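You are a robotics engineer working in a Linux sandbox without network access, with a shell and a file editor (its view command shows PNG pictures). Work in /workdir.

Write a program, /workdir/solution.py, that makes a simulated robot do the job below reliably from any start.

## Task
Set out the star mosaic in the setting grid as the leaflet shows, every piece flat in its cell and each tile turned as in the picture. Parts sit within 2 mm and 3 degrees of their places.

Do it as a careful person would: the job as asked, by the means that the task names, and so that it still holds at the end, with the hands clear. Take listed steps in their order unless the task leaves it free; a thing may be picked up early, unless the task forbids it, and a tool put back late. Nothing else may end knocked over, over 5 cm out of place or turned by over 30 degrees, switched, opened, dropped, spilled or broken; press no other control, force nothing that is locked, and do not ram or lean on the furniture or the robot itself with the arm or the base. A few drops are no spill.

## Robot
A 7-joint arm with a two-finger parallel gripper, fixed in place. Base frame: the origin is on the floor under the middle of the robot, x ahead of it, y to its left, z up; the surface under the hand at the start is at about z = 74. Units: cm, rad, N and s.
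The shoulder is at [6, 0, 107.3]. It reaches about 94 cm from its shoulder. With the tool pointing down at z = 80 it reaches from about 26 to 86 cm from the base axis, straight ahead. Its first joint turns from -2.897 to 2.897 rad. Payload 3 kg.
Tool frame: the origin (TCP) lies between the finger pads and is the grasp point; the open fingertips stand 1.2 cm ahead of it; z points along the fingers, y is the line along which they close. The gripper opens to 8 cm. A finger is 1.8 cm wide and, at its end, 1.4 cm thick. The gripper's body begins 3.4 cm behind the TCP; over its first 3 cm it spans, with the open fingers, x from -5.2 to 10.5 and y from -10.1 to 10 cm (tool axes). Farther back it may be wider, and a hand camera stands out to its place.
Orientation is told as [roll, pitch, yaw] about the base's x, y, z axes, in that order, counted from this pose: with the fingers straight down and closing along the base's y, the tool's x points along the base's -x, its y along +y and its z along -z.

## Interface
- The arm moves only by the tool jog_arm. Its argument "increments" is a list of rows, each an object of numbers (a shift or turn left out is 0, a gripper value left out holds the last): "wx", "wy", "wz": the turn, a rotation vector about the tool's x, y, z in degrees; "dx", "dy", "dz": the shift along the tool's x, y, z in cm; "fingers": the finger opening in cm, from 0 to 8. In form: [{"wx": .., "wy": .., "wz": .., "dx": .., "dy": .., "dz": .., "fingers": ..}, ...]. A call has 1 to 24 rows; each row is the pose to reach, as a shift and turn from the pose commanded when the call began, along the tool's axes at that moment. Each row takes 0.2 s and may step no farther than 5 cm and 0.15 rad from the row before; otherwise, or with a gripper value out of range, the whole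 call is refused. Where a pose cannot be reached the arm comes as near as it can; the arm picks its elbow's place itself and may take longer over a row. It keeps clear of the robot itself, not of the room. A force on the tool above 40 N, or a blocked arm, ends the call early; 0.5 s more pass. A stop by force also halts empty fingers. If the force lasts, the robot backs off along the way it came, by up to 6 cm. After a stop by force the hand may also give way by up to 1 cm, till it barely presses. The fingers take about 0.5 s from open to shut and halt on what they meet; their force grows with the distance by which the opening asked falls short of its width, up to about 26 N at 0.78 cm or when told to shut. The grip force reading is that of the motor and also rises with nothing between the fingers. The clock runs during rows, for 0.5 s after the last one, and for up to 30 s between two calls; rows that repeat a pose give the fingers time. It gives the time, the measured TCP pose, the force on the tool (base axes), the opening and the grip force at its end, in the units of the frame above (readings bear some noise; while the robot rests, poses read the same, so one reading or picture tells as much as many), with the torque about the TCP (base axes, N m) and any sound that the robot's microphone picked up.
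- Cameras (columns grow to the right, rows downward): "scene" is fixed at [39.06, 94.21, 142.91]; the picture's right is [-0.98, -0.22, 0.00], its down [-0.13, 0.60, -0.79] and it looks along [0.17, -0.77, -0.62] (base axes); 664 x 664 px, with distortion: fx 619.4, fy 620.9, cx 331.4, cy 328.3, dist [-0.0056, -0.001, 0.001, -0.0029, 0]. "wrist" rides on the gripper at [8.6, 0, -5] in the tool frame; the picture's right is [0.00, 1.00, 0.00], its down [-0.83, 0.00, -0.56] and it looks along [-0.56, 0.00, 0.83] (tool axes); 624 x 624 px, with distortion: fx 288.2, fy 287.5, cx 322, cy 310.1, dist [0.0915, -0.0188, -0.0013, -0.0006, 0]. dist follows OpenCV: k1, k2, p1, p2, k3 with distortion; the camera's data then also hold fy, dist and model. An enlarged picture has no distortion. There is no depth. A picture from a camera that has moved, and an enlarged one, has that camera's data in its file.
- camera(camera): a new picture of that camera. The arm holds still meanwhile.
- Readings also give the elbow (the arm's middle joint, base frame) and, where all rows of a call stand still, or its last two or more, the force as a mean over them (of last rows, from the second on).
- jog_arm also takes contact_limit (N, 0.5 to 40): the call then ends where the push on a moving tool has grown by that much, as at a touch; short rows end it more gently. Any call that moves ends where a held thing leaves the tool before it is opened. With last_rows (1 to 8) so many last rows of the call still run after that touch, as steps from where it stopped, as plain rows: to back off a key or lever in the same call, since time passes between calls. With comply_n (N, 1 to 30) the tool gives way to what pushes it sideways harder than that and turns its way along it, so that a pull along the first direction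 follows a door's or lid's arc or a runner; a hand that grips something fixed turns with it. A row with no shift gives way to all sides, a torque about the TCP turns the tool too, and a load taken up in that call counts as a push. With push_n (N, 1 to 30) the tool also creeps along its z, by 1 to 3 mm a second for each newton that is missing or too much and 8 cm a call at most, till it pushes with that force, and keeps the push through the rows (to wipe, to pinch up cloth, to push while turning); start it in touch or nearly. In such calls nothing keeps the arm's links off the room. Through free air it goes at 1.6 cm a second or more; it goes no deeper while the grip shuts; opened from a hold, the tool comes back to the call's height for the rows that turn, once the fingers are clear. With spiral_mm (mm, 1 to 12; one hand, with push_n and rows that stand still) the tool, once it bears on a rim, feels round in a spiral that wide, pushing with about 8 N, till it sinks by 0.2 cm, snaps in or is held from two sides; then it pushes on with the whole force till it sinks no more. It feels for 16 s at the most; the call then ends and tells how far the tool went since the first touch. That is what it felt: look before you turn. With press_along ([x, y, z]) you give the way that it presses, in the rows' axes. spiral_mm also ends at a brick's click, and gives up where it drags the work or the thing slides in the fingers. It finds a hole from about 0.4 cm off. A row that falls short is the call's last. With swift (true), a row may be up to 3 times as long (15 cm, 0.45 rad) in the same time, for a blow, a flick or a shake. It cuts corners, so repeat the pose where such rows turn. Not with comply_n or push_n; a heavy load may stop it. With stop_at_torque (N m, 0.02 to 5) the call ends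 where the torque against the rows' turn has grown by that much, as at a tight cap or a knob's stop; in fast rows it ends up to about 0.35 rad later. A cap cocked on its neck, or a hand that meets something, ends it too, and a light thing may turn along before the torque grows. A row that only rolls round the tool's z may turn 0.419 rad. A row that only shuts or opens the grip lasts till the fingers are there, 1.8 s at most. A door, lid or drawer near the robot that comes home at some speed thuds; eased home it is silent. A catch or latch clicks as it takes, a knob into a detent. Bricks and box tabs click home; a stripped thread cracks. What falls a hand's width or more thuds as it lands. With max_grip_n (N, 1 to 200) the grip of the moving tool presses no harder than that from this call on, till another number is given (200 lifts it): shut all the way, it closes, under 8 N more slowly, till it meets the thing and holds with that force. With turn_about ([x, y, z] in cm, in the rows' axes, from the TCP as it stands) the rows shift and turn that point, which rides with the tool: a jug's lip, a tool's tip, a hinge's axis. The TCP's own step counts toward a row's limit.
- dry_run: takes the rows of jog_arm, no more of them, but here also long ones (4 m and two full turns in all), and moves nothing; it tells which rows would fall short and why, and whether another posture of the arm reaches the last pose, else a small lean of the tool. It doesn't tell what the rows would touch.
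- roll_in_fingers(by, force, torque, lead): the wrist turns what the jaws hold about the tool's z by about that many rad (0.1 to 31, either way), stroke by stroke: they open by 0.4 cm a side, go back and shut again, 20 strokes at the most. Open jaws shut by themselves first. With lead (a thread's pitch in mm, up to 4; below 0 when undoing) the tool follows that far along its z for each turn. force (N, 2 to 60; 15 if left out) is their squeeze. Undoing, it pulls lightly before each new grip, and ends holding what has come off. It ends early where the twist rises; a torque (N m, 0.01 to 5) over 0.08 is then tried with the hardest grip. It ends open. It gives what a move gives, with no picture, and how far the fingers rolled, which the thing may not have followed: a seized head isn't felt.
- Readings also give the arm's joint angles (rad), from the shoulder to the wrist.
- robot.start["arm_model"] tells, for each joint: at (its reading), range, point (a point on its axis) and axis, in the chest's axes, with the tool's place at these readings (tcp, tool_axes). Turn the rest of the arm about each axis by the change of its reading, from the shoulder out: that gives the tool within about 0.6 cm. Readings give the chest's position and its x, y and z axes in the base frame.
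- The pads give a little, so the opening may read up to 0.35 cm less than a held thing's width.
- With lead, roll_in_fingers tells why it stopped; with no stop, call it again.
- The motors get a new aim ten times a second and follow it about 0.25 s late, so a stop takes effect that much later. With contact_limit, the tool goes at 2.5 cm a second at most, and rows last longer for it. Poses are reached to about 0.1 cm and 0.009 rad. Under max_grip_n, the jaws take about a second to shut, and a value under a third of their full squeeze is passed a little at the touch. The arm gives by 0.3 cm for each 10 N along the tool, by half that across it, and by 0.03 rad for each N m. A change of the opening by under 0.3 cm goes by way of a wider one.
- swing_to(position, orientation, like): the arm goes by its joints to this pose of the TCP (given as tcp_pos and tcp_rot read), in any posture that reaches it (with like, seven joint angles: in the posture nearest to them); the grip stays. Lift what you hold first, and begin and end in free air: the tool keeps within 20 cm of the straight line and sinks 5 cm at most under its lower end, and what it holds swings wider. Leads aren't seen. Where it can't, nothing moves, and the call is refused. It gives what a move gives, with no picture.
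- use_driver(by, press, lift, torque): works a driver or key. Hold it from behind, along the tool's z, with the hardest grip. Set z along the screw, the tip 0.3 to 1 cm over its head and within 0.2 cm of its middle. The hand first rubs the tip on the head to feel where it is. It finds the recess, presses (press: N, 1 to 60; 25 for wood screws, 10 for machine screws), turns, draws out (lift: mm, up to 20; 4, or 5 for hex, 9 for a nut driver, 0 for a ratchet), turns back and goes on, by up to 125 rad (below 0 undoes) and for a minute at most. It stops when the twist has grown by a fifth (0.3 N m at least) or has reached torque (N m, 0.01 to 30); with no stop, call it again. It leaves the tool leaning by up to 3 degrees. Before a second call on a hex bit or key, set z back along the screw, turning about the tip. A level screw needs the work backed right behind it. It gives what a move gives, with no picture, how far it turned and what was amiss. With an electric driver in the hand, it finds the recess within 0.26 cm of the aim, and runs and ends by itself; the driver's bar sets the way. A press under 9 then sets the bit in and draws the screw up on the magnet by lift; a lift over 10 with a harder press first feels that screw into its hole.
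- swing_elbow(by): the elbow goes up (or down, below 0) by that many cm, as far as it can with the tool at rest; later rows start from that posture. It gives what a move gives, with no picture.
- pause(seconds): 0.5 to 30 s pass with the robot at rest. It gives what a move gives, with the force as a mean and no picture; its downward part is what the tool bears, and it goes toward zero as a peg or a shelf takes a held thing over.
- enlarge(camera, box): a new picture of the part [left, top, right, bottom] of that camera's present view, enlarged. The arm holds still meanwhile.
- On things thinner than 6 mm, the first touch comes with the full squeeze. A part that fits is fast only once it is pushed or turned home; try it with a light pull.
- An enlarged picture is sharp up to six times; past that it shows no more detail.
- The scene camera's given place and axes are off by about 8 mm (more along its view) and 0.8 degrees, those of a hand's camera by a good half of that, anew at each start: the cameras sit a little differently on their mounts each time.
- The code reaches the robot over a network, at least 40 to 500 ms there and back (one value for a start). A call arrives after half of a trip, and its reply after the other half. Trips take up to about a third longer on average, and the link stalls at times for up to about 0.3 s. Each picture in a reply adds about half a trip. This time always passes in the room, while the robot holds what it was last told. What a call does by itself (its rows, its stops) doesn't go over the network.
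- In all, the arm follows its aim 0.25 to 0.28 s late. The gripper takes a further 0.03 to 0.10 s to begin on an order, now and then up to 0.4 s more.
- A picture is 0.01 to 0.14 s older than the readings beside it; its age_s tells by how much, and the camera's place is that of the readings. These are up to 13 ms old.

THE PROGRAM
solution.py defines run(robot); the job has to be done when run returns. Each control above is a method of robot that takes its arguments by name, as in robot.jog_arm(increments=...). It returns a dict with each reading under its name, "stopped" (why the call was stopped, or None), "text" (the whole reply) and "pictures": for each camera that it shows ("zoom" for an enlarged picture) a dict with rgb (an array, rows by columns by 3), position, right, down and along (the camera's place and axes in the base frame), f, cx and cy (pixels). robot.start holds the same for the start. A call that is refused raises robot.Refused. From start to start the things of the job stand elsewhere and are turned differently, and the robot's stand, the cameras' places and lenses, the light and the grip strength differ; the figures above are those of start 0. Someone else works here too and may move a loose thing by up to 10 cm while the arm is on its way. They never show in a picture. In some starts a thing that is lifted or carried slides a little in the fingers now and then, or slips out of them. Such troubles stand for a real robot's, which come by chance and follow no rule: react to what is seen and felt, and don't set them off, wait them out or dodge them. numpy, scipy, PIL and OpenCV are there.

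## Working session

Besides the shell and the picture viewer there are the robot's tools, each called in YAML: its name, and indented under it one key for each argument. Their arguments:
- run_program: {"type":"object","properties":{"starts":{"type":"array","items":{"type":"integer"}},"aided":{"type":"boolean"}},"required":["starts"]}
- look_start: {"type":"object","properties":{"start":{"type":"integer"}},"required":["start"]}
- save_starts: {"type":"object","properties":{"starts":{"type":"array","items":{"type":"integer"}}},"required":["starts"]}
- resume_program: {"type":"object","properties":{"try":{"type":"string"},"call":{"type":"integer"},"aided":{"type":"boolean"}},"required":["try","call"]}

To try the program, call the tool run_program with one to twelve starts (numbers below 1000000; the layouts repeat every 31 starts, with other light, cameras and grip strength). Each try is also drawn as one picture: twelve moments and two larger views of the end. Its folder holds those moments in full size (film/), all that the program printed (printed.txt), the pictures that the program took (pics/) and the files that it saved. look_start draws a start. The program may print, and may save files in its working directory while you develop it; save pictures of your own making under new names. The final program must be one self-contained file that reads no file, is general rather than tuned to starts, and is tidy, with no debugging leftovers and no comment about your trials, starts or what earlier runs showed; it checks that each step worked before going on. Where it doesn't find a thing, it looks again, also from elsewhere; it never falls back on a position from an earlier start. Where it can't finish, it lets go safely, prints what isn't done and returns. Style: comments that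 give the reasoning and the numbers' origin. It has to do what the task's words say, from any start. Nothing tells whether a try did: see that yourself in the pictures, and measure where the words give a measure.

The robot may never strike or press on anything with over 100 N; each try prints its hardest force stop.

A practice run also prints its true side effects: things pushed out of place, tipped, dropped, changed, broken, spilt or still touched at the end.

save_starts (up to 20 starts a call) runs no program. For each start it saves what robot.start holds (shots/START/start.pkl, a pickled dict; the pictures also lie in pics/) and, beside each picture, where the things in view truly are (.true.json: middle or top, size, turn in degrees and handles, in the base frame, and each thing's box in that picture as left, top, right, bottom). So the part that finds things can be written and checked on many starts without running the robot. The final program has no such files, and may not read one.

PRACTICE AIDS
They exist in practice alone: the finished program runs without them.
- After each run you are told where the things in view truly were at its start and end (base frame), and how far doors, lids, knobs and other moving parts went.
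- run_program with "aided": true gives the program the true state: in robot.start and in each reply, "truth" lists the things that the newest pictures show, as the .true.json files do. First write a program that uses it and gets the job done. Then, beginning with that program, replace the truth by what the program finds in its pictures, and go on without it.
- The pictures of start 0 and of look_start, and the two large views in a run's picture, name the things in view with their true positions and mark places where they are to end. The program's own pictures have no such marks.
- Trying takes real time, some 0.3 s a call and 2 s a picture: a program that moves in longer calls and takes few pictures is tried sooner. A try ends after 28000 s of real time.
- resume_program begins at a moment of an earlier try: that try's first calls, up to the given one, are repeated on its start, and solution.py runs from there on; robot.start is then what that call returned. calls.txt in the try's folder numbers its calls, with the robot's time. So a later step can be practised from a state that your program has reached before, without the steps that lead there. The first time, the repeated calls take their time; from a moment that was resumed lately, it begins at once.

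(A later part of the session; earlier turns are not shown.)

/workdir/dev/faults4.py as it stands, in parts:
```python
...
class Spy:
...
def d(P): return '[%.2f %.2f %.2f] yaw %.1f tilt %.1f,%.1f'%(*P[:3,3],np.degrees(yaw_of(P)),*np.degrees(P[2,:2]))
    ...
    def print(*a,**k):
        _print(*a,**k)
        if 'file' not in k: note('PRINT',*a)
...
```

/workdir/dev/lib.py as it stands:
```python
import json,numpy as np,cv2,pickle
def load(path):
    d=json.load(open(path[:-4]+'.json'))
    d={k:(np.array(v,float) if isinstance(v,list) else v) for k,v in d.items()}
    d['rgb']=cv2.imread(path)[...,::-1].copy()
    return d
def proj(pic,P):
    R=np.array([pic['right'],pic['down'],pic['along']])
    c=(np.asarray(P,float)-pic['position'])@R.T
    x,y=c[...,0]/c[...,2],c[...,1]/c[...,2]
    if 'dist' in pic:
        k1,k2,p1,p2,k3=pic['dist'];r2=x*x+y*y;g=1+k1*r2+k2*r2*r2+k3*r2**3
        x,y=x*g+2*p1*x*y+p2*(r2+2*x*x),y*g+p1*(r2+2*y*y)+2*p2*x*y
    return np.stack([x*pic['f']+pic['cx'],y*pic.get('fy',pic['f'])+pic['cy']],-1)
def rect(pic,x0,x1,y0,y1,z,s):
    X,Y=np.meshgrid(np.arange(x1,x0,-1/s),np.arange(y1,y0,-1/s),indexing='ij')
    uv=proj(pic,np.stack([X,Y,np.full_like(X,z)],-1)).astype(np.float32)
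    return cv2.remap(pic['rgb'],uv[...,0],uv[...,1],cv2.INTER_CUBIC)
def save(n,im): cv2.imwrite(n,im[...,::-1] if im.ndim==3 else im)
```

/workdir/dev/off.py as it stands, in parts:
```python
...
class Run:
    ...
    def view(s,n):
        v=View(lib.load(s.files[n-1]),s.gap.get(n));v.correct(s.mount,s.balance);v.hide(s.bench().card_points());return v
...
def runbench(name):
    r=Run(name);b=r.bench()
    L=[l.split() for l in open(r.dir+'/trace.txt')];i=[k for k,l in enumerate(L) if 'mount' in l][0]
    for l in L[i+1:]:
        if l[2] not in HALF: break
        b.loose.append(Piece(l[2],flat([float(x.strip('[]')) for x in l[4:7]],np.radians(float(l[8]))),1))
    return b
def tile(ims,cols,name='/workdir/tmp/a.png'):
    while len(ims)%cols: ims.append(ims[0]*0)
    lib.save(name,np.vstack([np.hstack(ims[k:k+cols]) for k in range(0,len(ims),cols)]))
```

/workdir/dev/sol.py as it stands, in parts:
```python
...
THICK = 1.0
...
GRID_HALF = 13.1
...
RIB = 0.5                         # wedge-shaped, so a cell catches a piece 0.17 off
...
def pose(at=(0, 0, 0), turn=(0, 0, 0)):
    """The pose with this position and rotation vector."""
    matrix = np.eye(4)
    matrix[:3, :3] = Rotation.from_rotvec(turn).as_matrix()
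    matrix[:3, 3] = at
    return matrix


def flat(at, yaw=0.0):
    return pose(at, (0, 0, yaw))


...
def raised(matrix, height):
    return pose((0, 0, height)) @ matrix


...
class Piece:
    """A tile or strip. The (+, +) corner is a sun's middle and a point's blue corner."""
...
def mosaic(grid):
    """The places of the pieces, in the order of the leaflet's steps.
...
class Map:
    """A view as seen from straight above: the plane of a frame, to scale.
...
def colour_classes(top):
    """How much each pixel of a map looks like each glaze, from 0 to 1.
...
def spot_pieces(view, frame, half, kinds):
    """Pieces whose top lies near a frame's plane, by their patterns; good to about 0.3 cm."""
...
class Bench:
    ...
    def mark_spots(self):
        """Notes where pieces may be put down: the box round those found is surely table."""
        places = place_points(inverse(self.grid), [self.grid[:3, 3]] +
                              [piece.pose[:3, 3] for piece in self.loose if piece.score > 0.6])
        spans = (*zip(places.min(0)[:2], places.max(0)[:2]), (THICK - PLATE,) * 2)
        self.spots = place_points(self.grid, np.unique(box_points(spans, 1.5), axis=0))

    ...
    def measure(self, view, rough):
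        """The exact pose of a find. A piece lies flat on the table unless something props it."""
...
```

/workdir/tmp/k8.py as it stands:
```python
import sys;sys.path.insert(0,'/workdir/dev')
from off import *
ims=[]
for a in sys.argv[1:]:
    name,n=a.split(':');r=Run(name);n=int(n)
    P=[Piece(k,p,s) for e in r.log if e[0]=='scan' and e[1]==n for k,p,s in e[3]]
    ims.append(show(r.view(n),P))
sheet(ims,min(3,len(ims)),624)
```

```bash
cd /workdir && grep -n -A22 "===== step 3, point 3" runs/025_start134/trace.txt | cut -c1-210 | head -40; echo; grep -n -A40 "===== step 6, strip 3" runs/025_start136/trace.txt | cut -c1-230; tail -8 runs/025_start136/trace.txt | cut -c1-230
```

```text
106: 468.3 p034 ===== step 3, point 3
107- 471.6 p035 scan 14 po0.64@46,1,75.0
108- 471.6 p035 plan set point 0.64 [46.12 0.88 75.03] yaw 16.3 tilt -0.0,0.0 | grasp [46.12 0.88 75.63] yaw 106.3 tilt 0.0,0.0 gap 6.0 
109- 471.6 p035        TRUE err [0.02 0.08 0.03] yaw -164.0 tilt 0
110- 482.6 p035 picked gap 4.71 held [0.07 0.00 -0.68] yaw -90.0 tilt -0.0,0.0
111- 482.6 p035 FAULT [-0.9  0.3  0. ] -22 [None]
112- 493.3 p035 PRINT step 3, point 3: injected slip
113- 493.3 p035 RECOVER
114- 497.9 p036 scan 14 
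115- 505.9 p037 PRINT step 3, point 3: the piece is not seen at its cell
116- 505.9 p037 RECOVER
117- 513.0 p038 scan 13 
118- 518.8 p039 scan 13 po0.87@50,-19,75.0 po0.76@58,-20,75.0
119- 518.8 p039 plan set point 0.87 [49.76 -19.16 75.03] yaw -117.5 tilt -0.0,0.0 | grasp [49.76 -19.16 75.63] yaw -27.5 tilt 0.0,0.0 gap 6.0 
120- 518.8 p039        TRUE err [-0.04  0.04  0.03] yaw 62.0 tilt 0
121- 531.0 p039 picked gap 4.72 held [0.05 0.00 -0.51] yaw -90.0 tilt -0.0,0.0
122- 535.7 p040 held [0.03 -0.03 -0.51] yaw -89.9 tilt -0.0,0.0 fits 0.85 0.85 1
123- 538.4 p040   down True [-0.02 0.01 1.47] yaw -0.2 tilt 0.1,-0.2 lag [0.01 0.03 0.  ]
124- 539.3 p041 held [0.02 -0.04 -0.51] yaw -89.9 tilt -0.0,0.0 fits 0.82 0.82 1
125- 541.9 p041   down True [0.06 0.07 1.48] yaw -0.2 tilt 0.1,-0.2 lag [ 0.08 -0.04  0.  ]
126- 542.7 p042 held [0.01 -0.05 -0.51] yaw -89.9 tilt -0.0,0.0 fits 0.78 0.78 1
127- 545.0 p042   down True [-0.00 -0.01 1.48] yaw -0.2 tilt 0.1,-0.2 lag [ 0.05 -0.03  0.  ]
128- 545.9 p043 held [0.01 -0.06 -0.51] yaw -89.9 tilt -0.0,0.0 fits 0.79 0.79 1

318:1235.4 p093 ===== step 6, strip 3
319-1240.3 p094 scan 2 st0.96@70,-33,75.0
320-1245.2 p094 plan set strip 0.96 [70.17 -33.40 75.03] yaw 10.9 tilt -0.0,-0.0 | grasp [68.57 -33.71 75.63] yaw 10.9 tilt -0.0,-0.0 gap 3.0 
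321-1245.2 p094        TRUE err [ -9.53 -43.4   -0.77] yaw 90.0 tilt 0
322-1252.6 p094 picked gap 1.76 held [1.64 0.00 -0.58] yaw 0.0 tilt 0.0,0.0
323-1252.6 p094 FAULT [-0.8 -0.   0. ] 11 [None]
324-1262.5 p094 PRINT step 6, strip 3: injected slip
325-1262.5 p094 RECOVER
326-1269.2 p095 scan 2 st0.79@53,9,75.0
327-1288.1 p096 scan 2 st0.87@53,9,75.0
328-1303.2 p096 plan slide strip 0.87 [53.46 9.37 75.03] yaw 87.2 tilt 0.0,0.0 | grasp [53.43 8.65 76.23] yaw -11.7 tilt 0.0,0.0 gap 0.5 | goal [51.78 10.45 75.03] yaw 87.2 tilt 0.0,0.0
329-1303.2 p096        TRUE err [-14.74 -12.13  -0.77] yaw 0.0 tilt 0
330-1312.3 p097 scan 2 st1.00@52,10,75.0
331-1317.9 p097 plan set strip 1.00 [52.44 9.80 75.03] yaw 89.9 tilt -0.0,-0.0 | grasp [52.43 8.17 75.63] yaw 89.9 tilt -0.0,-0.0 gap 2.3 
332-1317.9 p097        TRUE err [-15.76 -11.7   -0.77] yaw 0.0 tilt 0
333-1321.9 p097 PRINT step 6, strip 3: a finger met something beside the piece
334-1321.9 p097 RECOVER
335-1328.6 p098 scan 2 st0.97@52,10,75.0
336-1330.9 p099 scan 2 st0.98@52,10,75.0
337-1335.8 p099 plan set strip 0.98 [52.44 9.82 75.03] yaw 89.9 tilt 0.0,0.0 | grasp [52.44 8.19 75.63] yaw 89.9 tilt 0.0,0.0 gap 2.3 
338-1335.8 p099        TRUE err [-15.76 -11.68  -0.77] yaw 0.0 tilt 0
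339-1339.9 p099 PRINT step 6, strip 3: a finger met something beside the piece
340-1339.9 p099 RECOVER
341-1346.7 p100 scan 2 st0.98@52,10,75.0
342-1348.9 p101 scan 2 st0.99@52,10,75.0
343-1353.8 p101 plan set strip 0.99 [52.46 9.90 75.03] yaw 89.9 tilt -0.0,0.0 | grasp [52.46 8.27 75.63] yaw 89.9 tilt -0.0,0.0 gap 2.3 
344-1353.8 p101        TRUE err [-15.74 -11.6   -0.77] yaw 0.0 tilt 0
345-1358.1 p101 PRINT step 6, strip 3: a finger met something beside the piece
346-1358.1 p101 RECOVER
347-1364.9 p102 scan 2 st0.93@52,10,75.0
348-1367.2 p103 scan 2 st1.00@52,10,75.0
349-1372.1 p103 plan set strip 1.00 [52.45 9.89 75.03] yaw 89.9 tilt -0.0,0.0 | grasp [52.45 8.26 75.63] yaw 89.9 tilt -0.0,0.0 gap 2.3 
350-1372.1 p103        TRUE err [-15.75 -11.61  -0.77] yaw 0.0 tilt 0
351-1376.3 p103 PRINT step 6, strip 3: a finger met something beside the piece
352-1376.3 p103 RECOVER
353-1383.3 p104 scan 2 st0.97@52,10,75.0
354-1385.7 p105 scan 2 st0.99@52,10,75.0
355-1390.6 p105 plan set strip 0.99 [52.47 9.90 75.03] yaw 89.9 tilt -0.0,0.0 | grasp [52.46 8.27 75.63] yaw 89.9 tilt -0.0,0.0 gap 2.3 
356-1390.6 p105        TRUE err [-15.73 -11.6   -0.77] yaw 0.0 tilt 0
357-1394.9 p105 PRINT step 6, strip 3: a finger met something beside the piece
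358-1394.9 p105 RECOVER
1541.2 p121 RECOVER
1548.1 p122 scan 2 st0.94@52,10,75.0
1550.3 p123 scan 2 st1.00@52,10,75.0
1555.2 p123 plan set strip 1.00 [52.44 9.86 75.03] yaw 89.9 tilt 0.0,0.0 | grasp [52.44 8.24 75.63] yaw 89.9 tilt 0.0,0.0 gap 2.3 
1555.2 p123        TRUE err [-15.76 -11.64  -0.77] yaw 0.0 tilt 0
1559.6 p123 PRINT step 6, strip 3: a finger met something beside the piece
1559.6 p123 PRINT Not done (Trouble('step 6, strip 3 did not succeed')): step 6, strip 3; step 6, strip 4
1560.5 p123 PRINT The hand did not withdraw: stopped in row 2: the force on the tool passed its limit at 47 N (the readings are from after the stop); the commanded pose is now the measured one
```

```bash
cd /workdir && cat dev/parts/3_pieces.py
```

```text
# ---------------------------------------------------------------- the pieces

# Colours as they come out once the picture is balanced on the grid's grey.
GREY = 130.0
BLUE, ORANGE, CREAM, RED = np.array([(40, 62, 125), (181, 130, 35), (205, 192, 172), (154, 69, 43)])
ANY = np.zeros(3)

# How freely a fit may shift and turn a piece, along and about the piece's own axes.
LYING = np.array([1, 1, 1e-4, 1e-5, 1e-5, 0.3])
SUNK = np.array([0.03, 0.03, 1, 1e-5, 1e-5, 0.01])
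FREE = np.array([1, 1, 1, 0.2, 0.2, 0.3])


def colour_classes(top):
    """How much each pixel of a map looks like each glaze, from 0 to 1.

    Balanced, warm is 0.3 on wood, 0 on the grid, 0.1 on cream, 0.7 on orange and -0.5 on
    blue; red is 0.15 on wood and 0.37 on red. Cream is 2.2 times as light as wood, the
    grid 1.4 times and a strip 0.4 times. The limits leave room for shadow and glare.
    """
    wood = top.seen & (abs(top.warm - 0.3) < 0.08) & (top.red < 0.2)
    grey = top.seen & (abs(top.warm) < 0.04)
    levels = np.r_[top.light[wood], top.light[grey] / 1.4]
    light = top.light / (np.median(levels) if len(levels) else GREY / 1.4)
    neutral = ramp(top.warm, 0.22, 0.15) * ramp(top.warm, -0.2, -0.1)
    tinted = np.maximum(ramp(top.warm, 0.015, 0.055), ramp(light, 1.7, 2.0))
    yellowish = ramp(top.warm, 0.38, 0.5) * ramp(top.red, 0.3, 0.25)
    classes = {"blue": ramp(top.warm, -0.06, -0.22),
               "orange": yellowish * ramp(light, 0.5, 0.8),
               "red": ramp(top.red, 0.18, 0.26),
               "cream": neutral * tinted * ramp(light, 0.9, 1.25),
               "black": neutral * (0.45 + 0.55 * ramp(light, 0.95, 0.65))}
    return {name: share * top.seen for name, share in classes.items()}


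def pattern(kind, x, y):
    """Where a piece shows which glaze, and a band just round it."""
    a, b = HALF[kind]
    out = np.maximum(abs(x) - a, abs(y) - b)
    face = ramp(out, 0.0, -0.25)
    if kind == "sun":
        radius = np.hypot(x - a, y - b)
        parts = {"orange": radius < SUN_DISC - 0.1, "blue": radius > SUN_RING + 0.1}
    elif kind == "point":
        parts = {"blue": x + y > 0.15, "cream": x + y < -0.15}
    elif kind == "diamond":
        parts = {"red": abs(x) + abs(y) < DIAMOND - 0.15, "cream": abs(x) + abs(y) > DIAMOND + 0.2}
    else:
        parts = {"black": True}
    # A strip's side is as black as its top, so the band keeps farther off.
    near = 0.6 if kind == "strip" else 0.15
    band = (out > near) & (out < near + 0.6)
    return {name: face * part for name, part in parts.items()}, band


def spot_pieces(view, frame, half, kinds):
    """Pieces whose top lies near a frame's plane, by their patterns; good to about 0.3 cm."""
    top = Map(view, frame, half, 4.0)
    radius = int(13 * top.scale)
    shares = {name: correlator(share, radius) for name, share in colour_classes(top).items()}
    found = []
    for kind in kinds:
        period = 2 * np.pi / len(SAME_TURNS[kind])
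        yaws = np.arange(0, period, np.radians(2.5 if kind == "strip" else 7.5))
        scores = np.ones((len(yaws), *top.seen.shape), np.float32)
        for score, yaw in zip(scores, yaws):
            parts, band = pattern(kind, *top.stencil(np.hypot(*HALF[kind]) + 1.6, yaw))
            # A glaze should end at the outline, and for a strip that is all there is to go by.
            outside = (0.9 if kind == "strip" else 0.35) * unit_sum(band)
            for name, part in parts.items():
                score *= np.clip(shares[name](unit_sum(part) - outside), 0, 1) ** (1 / len(parts))
        peaks = (scores == ndimage.maximum_filter(scores, 9, mode="wrap")) & (scores > 0.4)
        found += [Piece(kind, flat(top.point((row, column)), yaw_of(frame) + yaws[turn]),
                        scores[turn, row, column]) for turn, row, column in np.argwhere(peaks)]
    return found


def overlap(a, b):
    """Whether two finds claim the same room, so that only one of them can be true.

    Strips may lie across each other, and a clear find may lie on a piece of another kind.
    """
    under, top = sorted((a, b), key=lambda piece: piece.pose[2, 3])
    crossed = a.kind == b.kind == "strip" and misfit(a.pose, b.pose, a.kind)[1] > 0.2
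    stacked = a.kind != b.kind and top.score > 0.7 and (top.pose - under.pose)[2, 3] > 0.3
    tops = (a.top_at(b.pose[:3, 3], 0.6), b.top_at(a.pose[:3, 3], 0.6))
    return np.isfinite(tops).any() and not crossed and not stacked


def same_piece(a, b, within):
    shift, turn, _ = misfit(a.pose, b.pose, a.kind)
    return a.kind == b.kind and shift < within and turn < 0.15


def distinct(pieces):
    """The pieces, best first, without those that overlap a better one."""
    kept = []
    for piece in sorted(pieces, key=lambda piece: -piece.score):
        if not any(overlap(piece, other) for other in kept):
            kept.append(piece)
    return kept


def edges(kind, eye):
    """Points on the edges that an eye sees, all in the piece's frame.

    Returns the points, their tangents, the change of colour towards the tangent's left
    (zero where any will do) and the number of the edge each lies on: 0 to 3 are the
    outline, 1 and 3 being a strip's ends.
    """
    a, b = HALF[kind]
    lines = []

    def line(start, end, z, change):
        start, end = np.r_[start, z], np.r_[end, z]
        length = np.linalg.norm(end - start)
        count = int(np.clip(length / 0.25, 8, 36))
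        share = np.linspace(0.25 / length, 1 - 0.25 / length, count)[:, None]
        tangents = np.tile((end - start) / length, (count, 1))
        lines.append((start + share * (end - start), tangents, change))

    corners = np.array([(a, b), (-a, b), (-a, -b), (a, -b)])
    for start, end in zip(corners, np.roll(corners, -1, 0)):
        middle = (start + end) / 2
        outward = middle / np.linalg.norm(middle)
        slant = np.arctan2((eye[:2] - middle) @ outward, abs(eye[2]))
        # The line of sight grazes a rounded edge inside the sharp corner. On a black strip
        # the edge also mirrors what lies behind, as if it were 2.5 times as round.
        inset = ROUNDING * (1 + (abs(np.sin(slant)) - 1) / np.cos(slant)) * outward
        if kind != "strip":
            line(start - inset * (slant < 0), end - inset * (slant < 0), 0, ANY)
        elif slant >= 0:
            line(start, end, -THICK, ANY)   # its side is as black as its top
        elif slant > -1.15:
            line(start - 2.5 * inset, end - 2.5 * inset, 0, ANY)
        else:
            lines.append((np.zeros((0, 3)), np.zeros((0, 3)), ANY))   # too grazing to be trusted
    if kind == "point":
        line((-a, b), (a, -b), 0, BLUE - CREAM)
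    elif kind == "diamond":
        tips = DIAMOND * np.array([(1, 0), (0, 1), (-1, 0), (0, -1)])
        for start, end in zip(tips, np.roll(tips, -1, 0)):
            line(start, end, 0, RED - CREAM)
    elif kind == "sun":
        angle = np.linspace(np.pi + 0.1, 1.5 * np.pi - 0.1, 18)
        ray = np.c_[np.cos(angle), np.sin(angle), 0 * angle]
        for radius, change in ((SUN_DISC, ORANGE - CREAM), (SUN_RING, CREAM - BLUE)):
            lines.append(((*HALF[kind], 0) + radius * ray, np.cross((0, 0, 1), ray), change))
    counts = [len(points) for points, _, _ in lines]
    return (np.vstack([points for points, _, _ in lines]), np.vstack([way for _, way, _ in lines]),
            np.repeat([change for _, _, change in lines], counts, 0),
            np.repeat(np.arange(len(lines)), counts))


Trace = namedtuple("Trace", "points normals pixels strength scale line")


def trace_edges(view, kind, where, window):
    """Where the picture shows a piece's edges, searched within window cm across each."""
    points, tangents, changes, line = edges(kind, (inverse(where) @ view.camera)[:3, 3])
    world = place_points(where, points)
    pixels = view.project(world)
    along = view.project(place_points(where, points + 0.08 * tangents)) - pixels
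    # Pictures run clockwise, so the tangent's left on the top face is (dy, -dx) there.
    normals = along[:, ::-1] * (1, -1) / (np.linalg.norm(along, axis=1, keepdims=True) + 1e-9)
    lefts = np.cross((0, 0, 1), tangents)
    aside = view.project(place_points(where, points + 0.08 * lefts)) - pixels
    scale = np.maximum(np.sum(aside * normals, 1) / 0.08,
                       0.7 * view.focal[0] / np.linalg.norm(world - view.camera[:3, 3], axis=1))
    scale = np.minimum(scale, 80.0)
    reach = np.maximum(window * scale, 2.0)
    step = max(0.5, reach.max() / 24)
    count = int(np.ceil((reach.max() + 3) / step))
    offsets = np.arange(-count, count + 1) * step
    across = pixels[:, None] + offsets[:, None] * normals[:, None]
    samples = [view.sample(across + shift * along[:, None]) for shift in (-1.5, -0.5, 0.5, 1.5)]
    colours = np.mean([colour for colour, _ in samples], 0)
    seen = np.all([clear for _, clear in samples], 0)
    blur = max(1.0, 0.012 * np.median(scale), step)
    slope = ndimage.gaussian_filter1d(colours, blur / step, 1, order=1) * 2.5 * blur / step
    slope /= ndimage.gaussian_filter1d(colours.mean(-1), 2 * blur / step, 1)[..., None] + 30
    size = np.linalg.norm(changes, axis=1, keepdims=True)
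    strength = np.where(size > 0, np.einsum("ijk,ik->ij", slope, changes / (size + 1e-9)),
                        np.linalg.norm(slope, axis=-1))
    strength *= ndimage.minimum_filter1d(seen, 2 * int(2 / step + 0.5) + 1, 1)
    peak = np.zeros(strength.shape, bool)
    peak[:, 1:-1] = (strength[:, 1:-1] > strength[:, :-2]) & (strength[:, 1:-1] >= strength[:, 2:])
    off = abs(offsets / reach[:, None])
    merit = np.sqrt(np.maximum(strength, 0)) * np.where(off <= 1, 1 - 0.7 * off ** 2, 0) * peak
    at = np.clip(merit.argmax(1), 1, 2 * count - 1)
    rows = np.arange(len(at))
    before, here, after = (strength[rows, at + shift] for shift in (-1, 0, 1))
    bend = np.minimum(before - 2 * here + after, -1e-9)
    between = np.clip(0.5 * (before - after) / bend, -0.5, 0.5)   # the top of a parabola
    pixels = pixels + (offsets[at] + between * step)[:, None] * normals
    keep = np.all(seen | (abs(offsets) > 3), 1)
    return Trace(*(values[keep] for values in
                   (points, normals, pixels, here * (merit[rows, at] > 0), scale, line)))


def fit_piece(view, kind, start, spread, windows=(0.5, 0.3, 0.15, 0.1)):
    """Fits a piece's edges to a picture. Its score is the share of them that were met."""
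    def errors(x):
        pixels = view.project(place_points(moved(x), trace.points))
        return np.sum((pixels - trace.pixels) * trace.normals, 1)

    def moved(x):
        return start @ pose(x[:3], x[3:])

    x, unsure = np.zeros(6), 0.035
    if kind == "strip":
        # Highlights make its edges twice as unsure as a tile's; they hardly tell depth or roll.
        unsure, spread = 0.07, spread * (1, 1, 0.1, 0.03, 0.1, 1)
    for window in windows:
        trace = trace_edges(view, kind, moved(x), max(window, 3 * unsure))
        if len(trace.points) < 30:
            return Piece(kind, start, 0.0)
        # Steps under 6 % of the brightness are grain, and no edge is better than 0.7 px.
        trust = ramp(trace.strength, 0.06, 0.25)
        noise = np.maximum(unsure * trace.scale, 0.7)
        for _ in range(3):
            error = errors(x)
            slopes = np.stack([(errors(x + 1e-4 * unit) - error) / 1e-4 for unit in np.eye(6)], 1)
            stray = error / np.maximum(noise, 0.3 * window * trace.scale)
            weight = trust / noise ** 2 / (1 + stray ** 2) ** 2
            normal = slopes.T @ (weight[:, None] * slopes) + np.diag(spread ** -2.0)
            x -= np.linalg.solve(normal, slopes.T @ (weight * error) + x / spread ** 2)
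    return Piece(kind, moved(x), fit_score(kind, trace, abs(errors(x)) / noise))


def fit_score(kind, trace, strays):
    """The geometric mean, over groups of edges that each must show, of the share that does."""
    met = ramp(trace.strength, 0.05, 0.1) * ramp(strays, 2.0, 1.0)
    lines = np.flatnonzero(np.bincount(trace.line) > 3)
    if kind == "strip":
        # Only an end tells where along its line a strip lies. It outdoes the wood's grain.
        end_met = ramp(trace.strength, 0.15, 0.3) * ramp(strays, 3.0, 2.0)
        met = np.where(trace.line % 2, end_met, met)
        # A neighbour may hide the foot of its long side.
        met = np.maximum(met, 0.4 * (trace.line % 2 == 0) * (trace.points[:, 2] < 0))
        groups = [lines[lines == n] for n in lines] + [[]] * (not any(lines % 2))
    else:
        # The glaze's edges count as much as the outline: they tell a tile's kind and turn.
        groups = [lines[lines < 4], lines[lines >= 4]]
    shares = [np.mean([met[trace.line == n].mean() for n in group] or 0.0) for group in groups]
    return np.prod(shares) ** (1 / len(shares))


def likeliest(fits):
    """The best of some fits. A strip's outline may fit a higher pose too, so that counts less."""
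    return max(fits, key=lambda fit: fit.score - 0.25 * (fit.kind == "strip") * fit.pose[2, 3])


def looks_black(view, where):
    """Whether a strip lies here rather than blue tiles or grey grid, which have like edges."""
    top = Map(view, where, np.subtract(HALF["strip"], 0.3), 4.0)
    return (top.seen.any() and np.percentile(top.light[top.seen], 40) < 0.5 * GREY
            and np.mean(top.warm[top.seen] < -0.25) < 0.05)


def fit_riding(view, slot, near, height):
    """The best fit of a piece that rides on its cell, or near a pose, at about this height."""
    shifts = np.arange(-3, 3.1, 0.6) if slot.kind == "strip" else (-0.5, 0, 0.5)
    places = [near] + [slot.pose @ pose((shift, 0, 0)) for shift in shifts]
    return likeliest(fit_piece(view, slot.kind, raised(where, height - where[2, 3]), FREE)
                     for where in places)


def find_at_cell(view, slot, near):
    """A slot's piece, seated there or riding on what is round the cell, or None."""
    fit = fit_piece(view, slot.kind, slot.pose, LYING, (0.3, 0.15, 0.1))
    if fit.score < 0.75 or apart(fit.pose, slot.pose) > 0.12:
        level = slot.pose[2, 3]
        riding = fit_riding(view, slot, near, np.clip(near[2, 3], level + RIB / 2, level + THICK))
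        fit = riding if riding.score > fit.score + 0.1 else fit
    if fit.score > 0.45 and same_piece(fit, slot, 3.5):
        return fit
    if slot.kind == "strip" and looks_black(view, slot.pose):
        return Piece(slot.kind, slot.pose)   # its edges are lost in shadow: touch has to tell
    return None
```

```bash
cd /workdir && python tmp/k8.py 025_start134:36 025_start134:37 025_start134:38 025_start136:95 025_start136:98 025_start136:99; cat dev/off.py
```

```text
import sys,glob,pickle,time,json;sys.path.insert(0,'/workdir/dev')
import lib,sol
from sol import *
np.set_printoptions(precision=3,suppress=True,linewidth=200)
def d(P): return '[%.2f %.2f %.2f] yaw %.1f tilt %.1f,%.1f'%(*P[:3,3],np.degrees(yaw_of(P)),*np.degrees(P[2,:2]))
def tpieces(tr):
    th=tr['things'] if isinstance(tr,dict) else tr
    out=[]
    for t in th:
        k=t['name'].split()[0].replace('border','strip')
        if k in HALF:
            p=Piece(k,flat(np.add(t['centre'],(0,0,.5)),np.radians(t['yaw'])+np.pi));p.tilt=t.get('tilt',0);out.append(p)
    return out
class Run:
    def __init__(s,name):
        s.dir=glob.glob(f'/workdir/runs/{name}*')[0]
        s.log=pickle.load(open(s.dir+'/log.pkl','rb'))
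        s.files=sorted(glob.glob(s.dir+'/pics/*.png'),key=lambda f:(int(f.split('/')[-1].split('_')[0]),f))[2:]
        s.gap={e[1]:e[2] for e in s.log if e[0]=='look'}
        cams=[e for e in s.log if e[0]=='call' and e[1]=='camera']
        s.truth={i+1:tpieces(e[3].get('truth') or []) for i,e in enumerate(cams)}
        su=[e for e in s.log if e[0]=='setup']
        if su: _,s.mount,s.balance,s.grid,s.card,s.half=su[0]
    def recal(s):
        views=[s.view(n) for n in range(2,9)]
        for rad in (0.5,0.35):
            sights=[(v,k,p) for v,view in enumerate(views) for k,pt in enumerate(screw_points(s.grid)) if (p:=find_screw(view,pt,rad)) is not None]
            s.mount,s.grid,e=calibrate(views,sights,s.grid,s.grid[2,3])
            views=[s.view(n) for n in range(2,9)]
        return e
    def bench(s): return Bench(s.grid,s.card,s.half)
    def view(s,n):
        v=View(lib.load(s.files[n-1]),s.gap.get(n));v.correct(s.mount,s.balance);v.hide(s.bench().card_points());return v
def show(v,pieces=()):
    im=np.clip(v.rgb,0,255).astype(np.uint8).copy();im[v.clear==0]//=2
    for q in pieces:
        pts=edges(q.kind,(inverse(q.pose)@v.camera)[:3,3])[0]
        for p in v.project(place_points(q.pose,pts)): cv2.circle(im,(int(p[0]*8),int(p[1]*8)),6,(0,255,0),-1,16,3)
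    return im
def sheet(ims,cols=3,size=624,name='/workdir/tmp/a.png'):
    ims=[cv2.resize(i,(size,size),interpolation=cv2.INTER_AREA) for i in ims]
    while len(ims)%cols: ims.append(ims[0]*0)
    lib.save(name,np.vstack([np.hstack(ims[k:k+cols]) for k in range(0,len(ims),cols)]))
class FakeRobot:
    class Refused(Exception): pass
    def __init__(s): s.start=pickle.load(open('/workdir/shots/0/start.pkl','rb'))
    def dry_run(s,**k): return {'text':'ok'}
def plot(b,arm,extra=(),pts=(),title=''):
    S=6;im=np.full((75*S,110*S,3),235,np.uint8)
    px=lambda P:np.int32(np.c_[(65-np.asarray(P)[:,1])*S,(105-np.asarray(P)[:,0])*S])
    def quad(P,a,c): return place_points(P,[(a,c,0),(-a,c,0),(-a,-c,0),(a,-c,0)])
    cv2.fillPoly(im,[px(quad(b.grid,13.1,13.1))],(170,170,170))
    cv2.fillPoly(im,[px(quad(b.card@pose((6.5,0,0)),6.5,b.card_half))],(255,255,255))
    col={'sun':(230,160,0),'point':(40,60,200),'diamond':(200,60,40),'strip':(0,0,0)}
    for p in b.loose+list(b.seated.values()): cv2.fillPoly(im,[px(quad(p.pose,*HALF[p.kind]))],col[p.kind])
    for p in extra: cv2.polylines(im,[px(quad(p.pose,*HALF[p.kind]))],True,(0,160,0),2)
    for r in (84.6,):
        a=np.linspace(-1,1,50);cv2.polylines(im,[px(np.c_[r*np.cos(a),r*np.sin(a)])],False,(255,0,255),1)
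    for P in pts:
        for q in px(P): cv2.circle(im,tuple(map(int,q)),1,(0,130,130),-1)
    cv2.putText(im,title,(5,20),0,0.6,(0,0,0),1)
    return im
def layout(n):
    tr=distinct([p for f in glob.glob(f'/workdir/shots/{n}/pics/*.true.json') for p in tpieces(json.load(open(f)))])
    b=Bench(flat((68.2,10.05,74.8)),flat((87.2,10.5,74.0)),21.4);b.loose=tr
    for p in tr:p.score=1
    return b
def runbench(name):
    r=Run(name);b=r.bench()
    L=[l.split() for l in open(r.dir+'/trace.txt')];i=[k for k,l in enumerate(L) if 'mount' in l][0]
    for l in L[i+1:]:
        if l[2] not in HALF: break
        b.loose.append(Piece(l[2],flat([float(x.strip('[]')) for x in l[4:7]],np.radians(float(l[8]))),1))
    return b
def tile(ims,cols,name='/workdir/tmp/a.png'):
    while len(ims)%cols: ims.append(ims[0]*0)
    lib.save(name,np.vstack([np.hstack(ims[k:k+cols]) for k in range(0,len(ims),cols)]))
```

View /workdir/tmp/a.png

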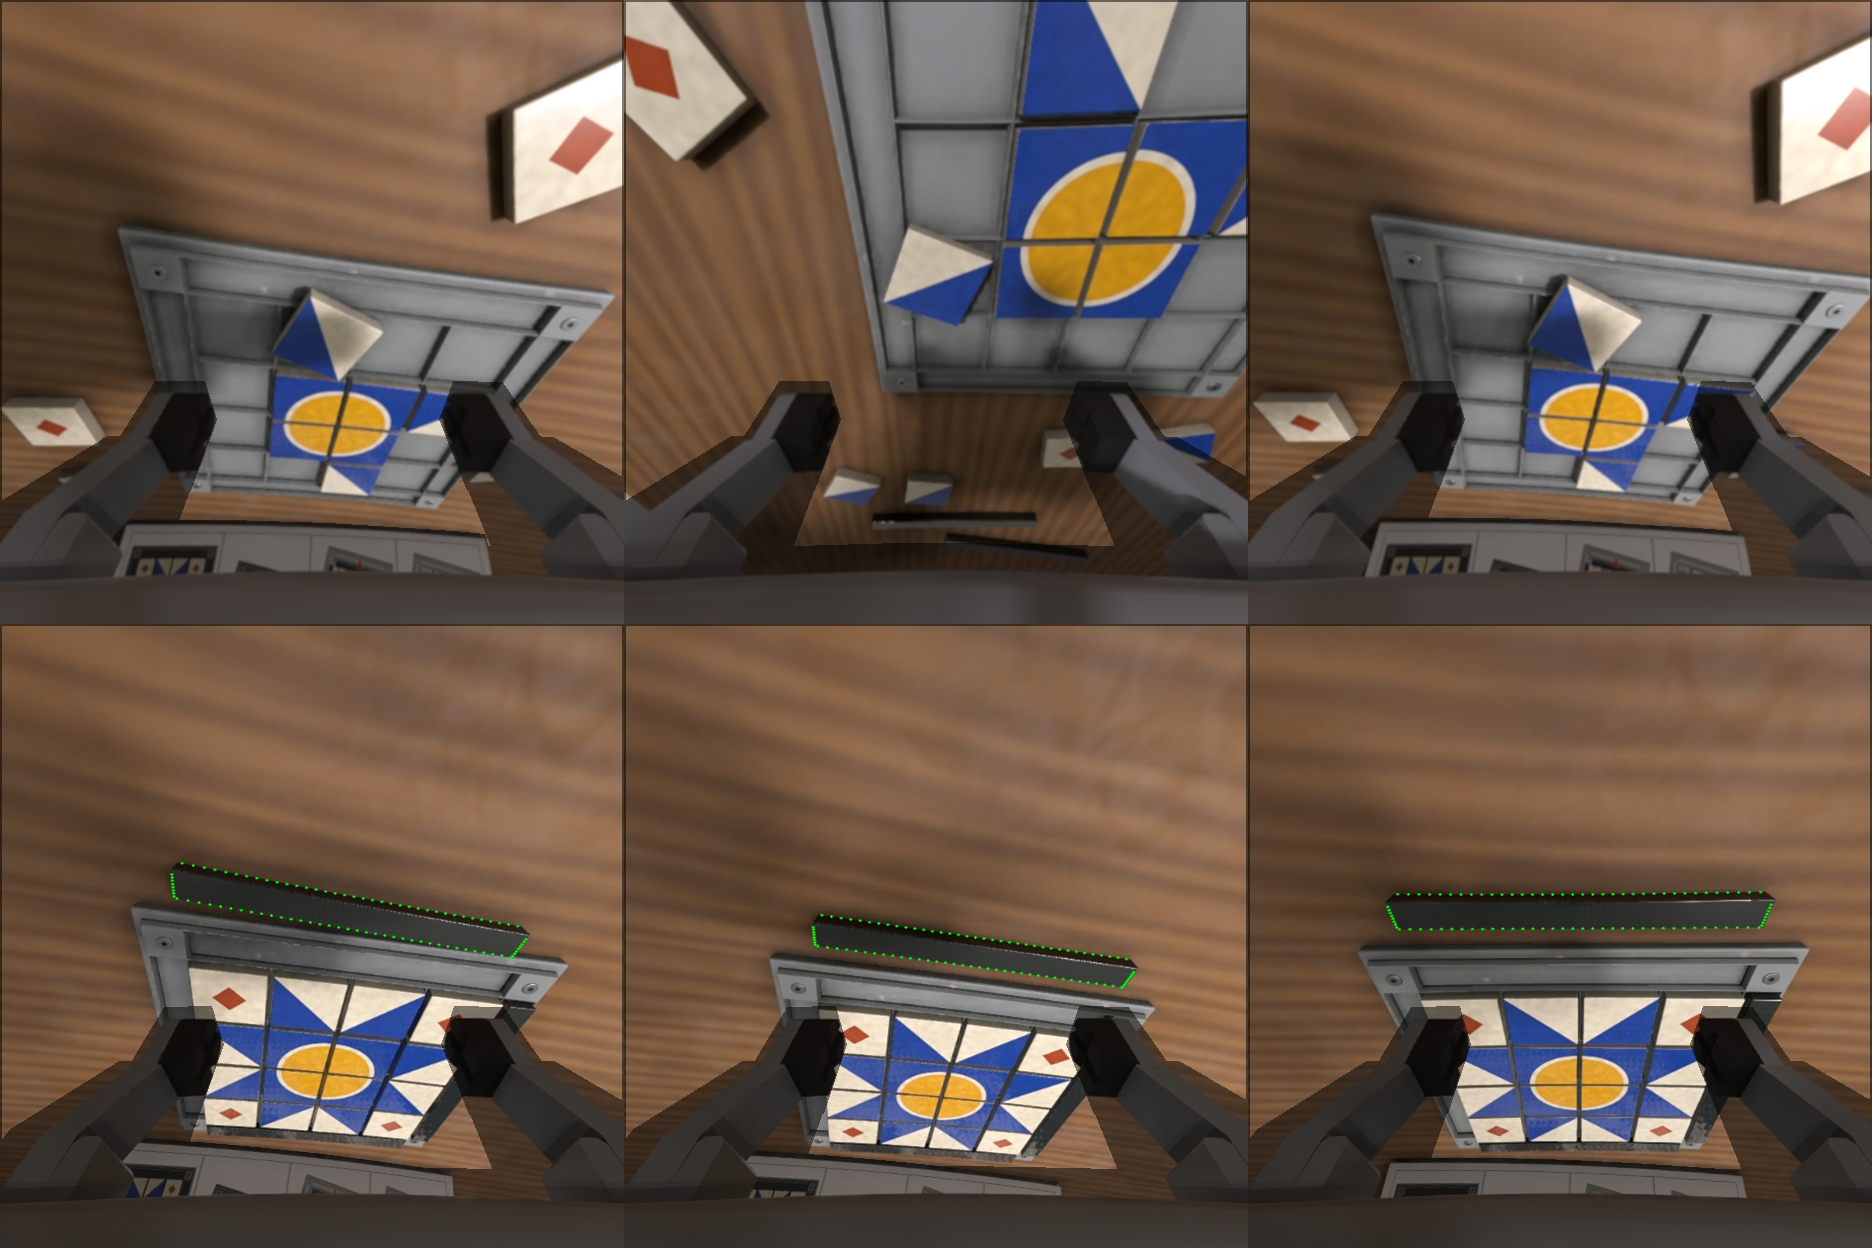

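```bash
cd /workdir && cat > tmp/c3.py <<'E'
import sys;sys.path.insert(0,'/workdir/tmp')
from mc import *
name='025_start134'
r=Run(name);b=runbench(name);b.mark_spots();slots=mosaic(b.grid)
for t in slots[:6]: b.seated[t.name]=Piece(t.kind,t.pose)
b.loose=[]
ims=[]
for n in (36,37,38):
    v=r.view(n)
    fr=raised(b.grid,RIB+THICK)
    f=spot_pieces(v,fr,GRID_HALF+6,['point','diamond','strip'])
    print(n,[(p.kind,round(float(p.score),2),d(p.pose)) for p in f])
    true=Piece('point',flat((59.6,7.8,76.3),np.radians(68+180)))
    m=b.measure(v,true);print('  measure',m.score,d(m.pose))
    top=Map(v,fr,GRID_HALF+6,4.0);c=colour_classes(top)
    ims+=[cv2.resize(np.uint8(np.clip(x,0,255)),(456,456),interpolation=0) for x in (top.rgb,np.dstack([c['cream'],c['cream'],c['blue']])*255)]
    for pt in ((-1.2,-1.2),(-1.8,0),(0,-1.8),(1.2,1.2)):
        t=Map(v,true.pose@pose((*pt,0)),0.4,4);print('    ',pt,t.rgb.mean((0,1)),t.warm.mean(),t.light.mean())
tile(ims,4)
E
python tmp/c3.py; sed -n 128,150p runs/025_start134/trace.txt | cut -c1-150; python - <<'E'
import pickle,numpy as np
L=pickle.load(open('/workdir/runs/025_start136/log.pkl','rb'))
c=[e for e in L if e[0]=='call' and 1335<e[3].get('time',0)<1342 or e[0]=='call' and 1556<e[3].get('time',0)]
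for e in c: print(e[1],{k:v for k,v in e[2].items() if k!='increments'},len(e[2].get('increments',[])),e[3].get('time'),e[3].get('tcp_pos'),e[3].get('wrist_force'),e[3].get('torque'),e[3].get('finger_gap'),e[3].get('stopped'))
E
grep -m1 mount runs/025_start136/trace.txt
```

```text
36 [('point', 0.92, '[74.96 12.31 76.33] yaw 90.0 tilt 0.0,0.0'), ('point', 0.43, '[65.46 15.06 76.33] yaw 112.5 tilt 0.0,0.0'), ('point', 0.45, '[65.46 15.56 76.33] yaw -172.5 tilt 0.0,0.0'), ('point', 0.96, '[59.46 7.81 76.33] yaw -112.5 tilt 0.0,0.0')]
  measure 0.704672921845085 [59.47 7.87 76.32] yaw -111.1 tilt -0.9,0.5
     (-1.2, -1.2) [148.775 138.615 119.272] 0.10900668 137.55429
     (-1.8, 0) [160.422 149.643 130.856] 0.10130784 148.97394
     (0, -1.8) [143.54  133.792 115.227] 0.10856389 132.85329
     (1.2, 1.2) [26.419 40.487 80.17 ] -0.48600996 51.02543
37 [('point', 0.63, '[65.71 16.31 76.33] yaw -180.0 tilt 0.0,0.0'), ('point', 0.97, '[59.46 7.81 76.33] yaw -112.5 tilt 0.0,0.0'), ('diamond', 0.6, '[49.71 16.55 76.33] yaw 30.0 tilt 0.0,0.0'), ('strip', 0.5, '[65.46 0.06 76.33] yaw 0.0 tilt 0.0,0.0'), ('strip', 0.47, '[68.71 0.06 76.33] yaw 0.0 tilt 0.0,0.0')]
  measure 0.9867035909823587 [59.55 7.97 76.55] yaw -112.4 tilt -1.0,-1.8
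     (-1.2, -1.2) [195.922 182.98  163.831] 0.08823193 182.91063
     (-1.8, 0) [195.068 182.119 162.789] 0.089186475 181.99214
     (0, -1.8) [198.139 185.763 166.704] 0.085243374 185.53511
     (1.2, 1.2) [ 36.658  60.34  128.451] -0.542856 77.14991
38 [('point', 0.93, '[74.96 12.31 76.33] yaw 90.0 tilt 0.0,0.0'), ('point', 0.96, '[59.21 7.81 76.33] yaw -112.5 tilt 0.0,0.0')]
  measure 0.0 [60.63 8.00 75.03] yaw -112.0 tilt -0.0,0.0
     (-1.2, -1.2) [188.912 175.846 155.532] 0.09651214 175.4299
     (-1.8, 0) [174.263 162.701 143.261] 0.09748476 162.07501
     (0, -1.8) [205.675 191.96  171.852] 0.089674465 191.82898
     (1.2, 1.2) [29.344 43.438 84.657] -0.46878582 54.479774
 545.9 p043 held [0.01 -0.06 -0.51] yaw -89.9 tilt -0.0,0.0 fits 0.79 0.79 1
 548.2 p043   down True [0.00 -0.02 1.48] yaw -0.1 tilt 0.1,-0.2 lag [ 0.02 -0.02  0.  ]
 549.1 p043 PRINT step 3, point 3: the piece does not go down into its cell
 549.1 p043 RECOVER
 560.0 p043   down True [1.52 -10.69 -0.81] yaw -0.1 tilt 0.1,-0.2 lag [ 0.05  0.04 -0.  ]
 566.3 p044 scan 14 po0.97@50,6,75.0
 574.4 p045 PRINT step 3, point 3: the piece is not seen at its cell
 574.4 p045 RECOVER
 581.5 p046 scan 13 po0.96@50,6,75.0
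 587.6 p047 scan 13 po0.81@58,-20,75.0 st0.74@61,-28,75.0
 587.6 p047 plan set point 0.81 [58.14 -19.88 75.03] yaw -98.4 tilt -0.0,0.0 | grasp [58.14 -19.88 75.63] yaw -8.4 tilt 0.0,0.0 gap 6.0 
 587.6 p047        TRUE err [0.04 0.02 0.03] yaw 81.0 tilt 0
 600.3 p047 picked gap 4.67 held [0.04 -0.00 -0.69] yaw -90.0 tilt -0.0,-0.0
 604.8 p048 held [-0.00 -0.03 -0.69] yaw -90.0 tilt -0.0,-0.0 fits 0.80 0.80 1
 607.4 p048   down True [0.04 -0.02 1.48] yaw -0.0 tilt -0.0,-0.1 lag [-0.02 -0.04  0.  ]
 608.2 p049 held [-0.02 -0.05 -0.69] yaw -90.0 tilt -0.0,-0.0 fits 0.81 0.81 1
 610.5 p049   down True [-0.07 -0.03 1.49] yaw -0.0 tilt 0.0,-0.1 lag [-0.04  0.04  0.  ]
 611.3 p050 held [-0.03 -0.05 -0.69] yaw -90.0 tilt -0.0,-0.0 fits 0.80 0.80 1
 613.8 p050   down True [0.03 -0.09 1.47] yaw -0.0 tilt -0.0,-0.0 lag [-0.12  0.    0.  ]
 614.6 p051 held [-0.04 -0.06 -0.69] yaw -90.0 tilt -0.0,-0.0 fits 0.79 0.79 1
 617.1 p051   down True [-0.01 0.12 1.47] yaw -0.0 tilt 0.0,-0.1 lag [0.03 0.01 0.  ]
 617.9 p051 PRINT step 3, point 3: the piece does not go down into its cell
 617.9 p051 RECOVER
jog_arm {} 19 1335.8 [52.48, 8.25, 81.13] [0.6, 0.1, -0.3] [0.03, 0.0, -0.04] 2.24 None
jog_arm {} 4 1337.2 [52.51, 8.24, 76.93] [-0.9, -0.1, -0.6] [0.0, -0.04, 0.03] 2.24 None
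jog_arm {'contact_limit': 4.0} 13 1339.9 [52.49, 8.12, 76.04] [0.4, 0.5, -0.3] [-0.03, -0.01, 0.02] 2.24 stopped in row 11: the force on the tool changed by as much as was asked; the commanded pose now lies on the row's line, as far along as the tool got
jog_arm {} 1 1340.7 [52.49, 8.13, 76.04] [-0.1, 1.6, -0.2] [0.01, -0.01, -0.03] 2.24 None
jog_arm {} 4 1556.8 [52.4, 8.12, 76.97] [-0.2, -0.1, -0.4] [0.01, 0.01, 0.02] 2.34 None
jog_arm {'contact_limit': 4.0} 13 1559.6 [52.36, 8.23, 76.04] [0.0, -0.1, 0.0] [0.0, 0.03, 0.0] 2.34 stopped in row 11: the force on the tool changed by as much as was asked; the commanded pose now lies on the row's line, as far along as the tool got
jog_arm {} 7 1560.5 [51.47, 8.18, 76.06] [-1.4, -2.0, 1.4] [0.01, 0.01, -0.03] 4.52 stopped in row 2: the force on the tool passed its limit at 47 N (the readings are from after the stop); the commanded pose is now the measured one
 111.2 p013 mount [-0.272  0.216 -0.089] [-0.0044 -0.0085  0.005 ] grid [68.26 9.98 74.83] yaw 0.0 tilt 0.0,0.0 card [88.56 9.24 74.03] yaw -5.1 tilt 0.0,0.0 21.2 loose 20
```

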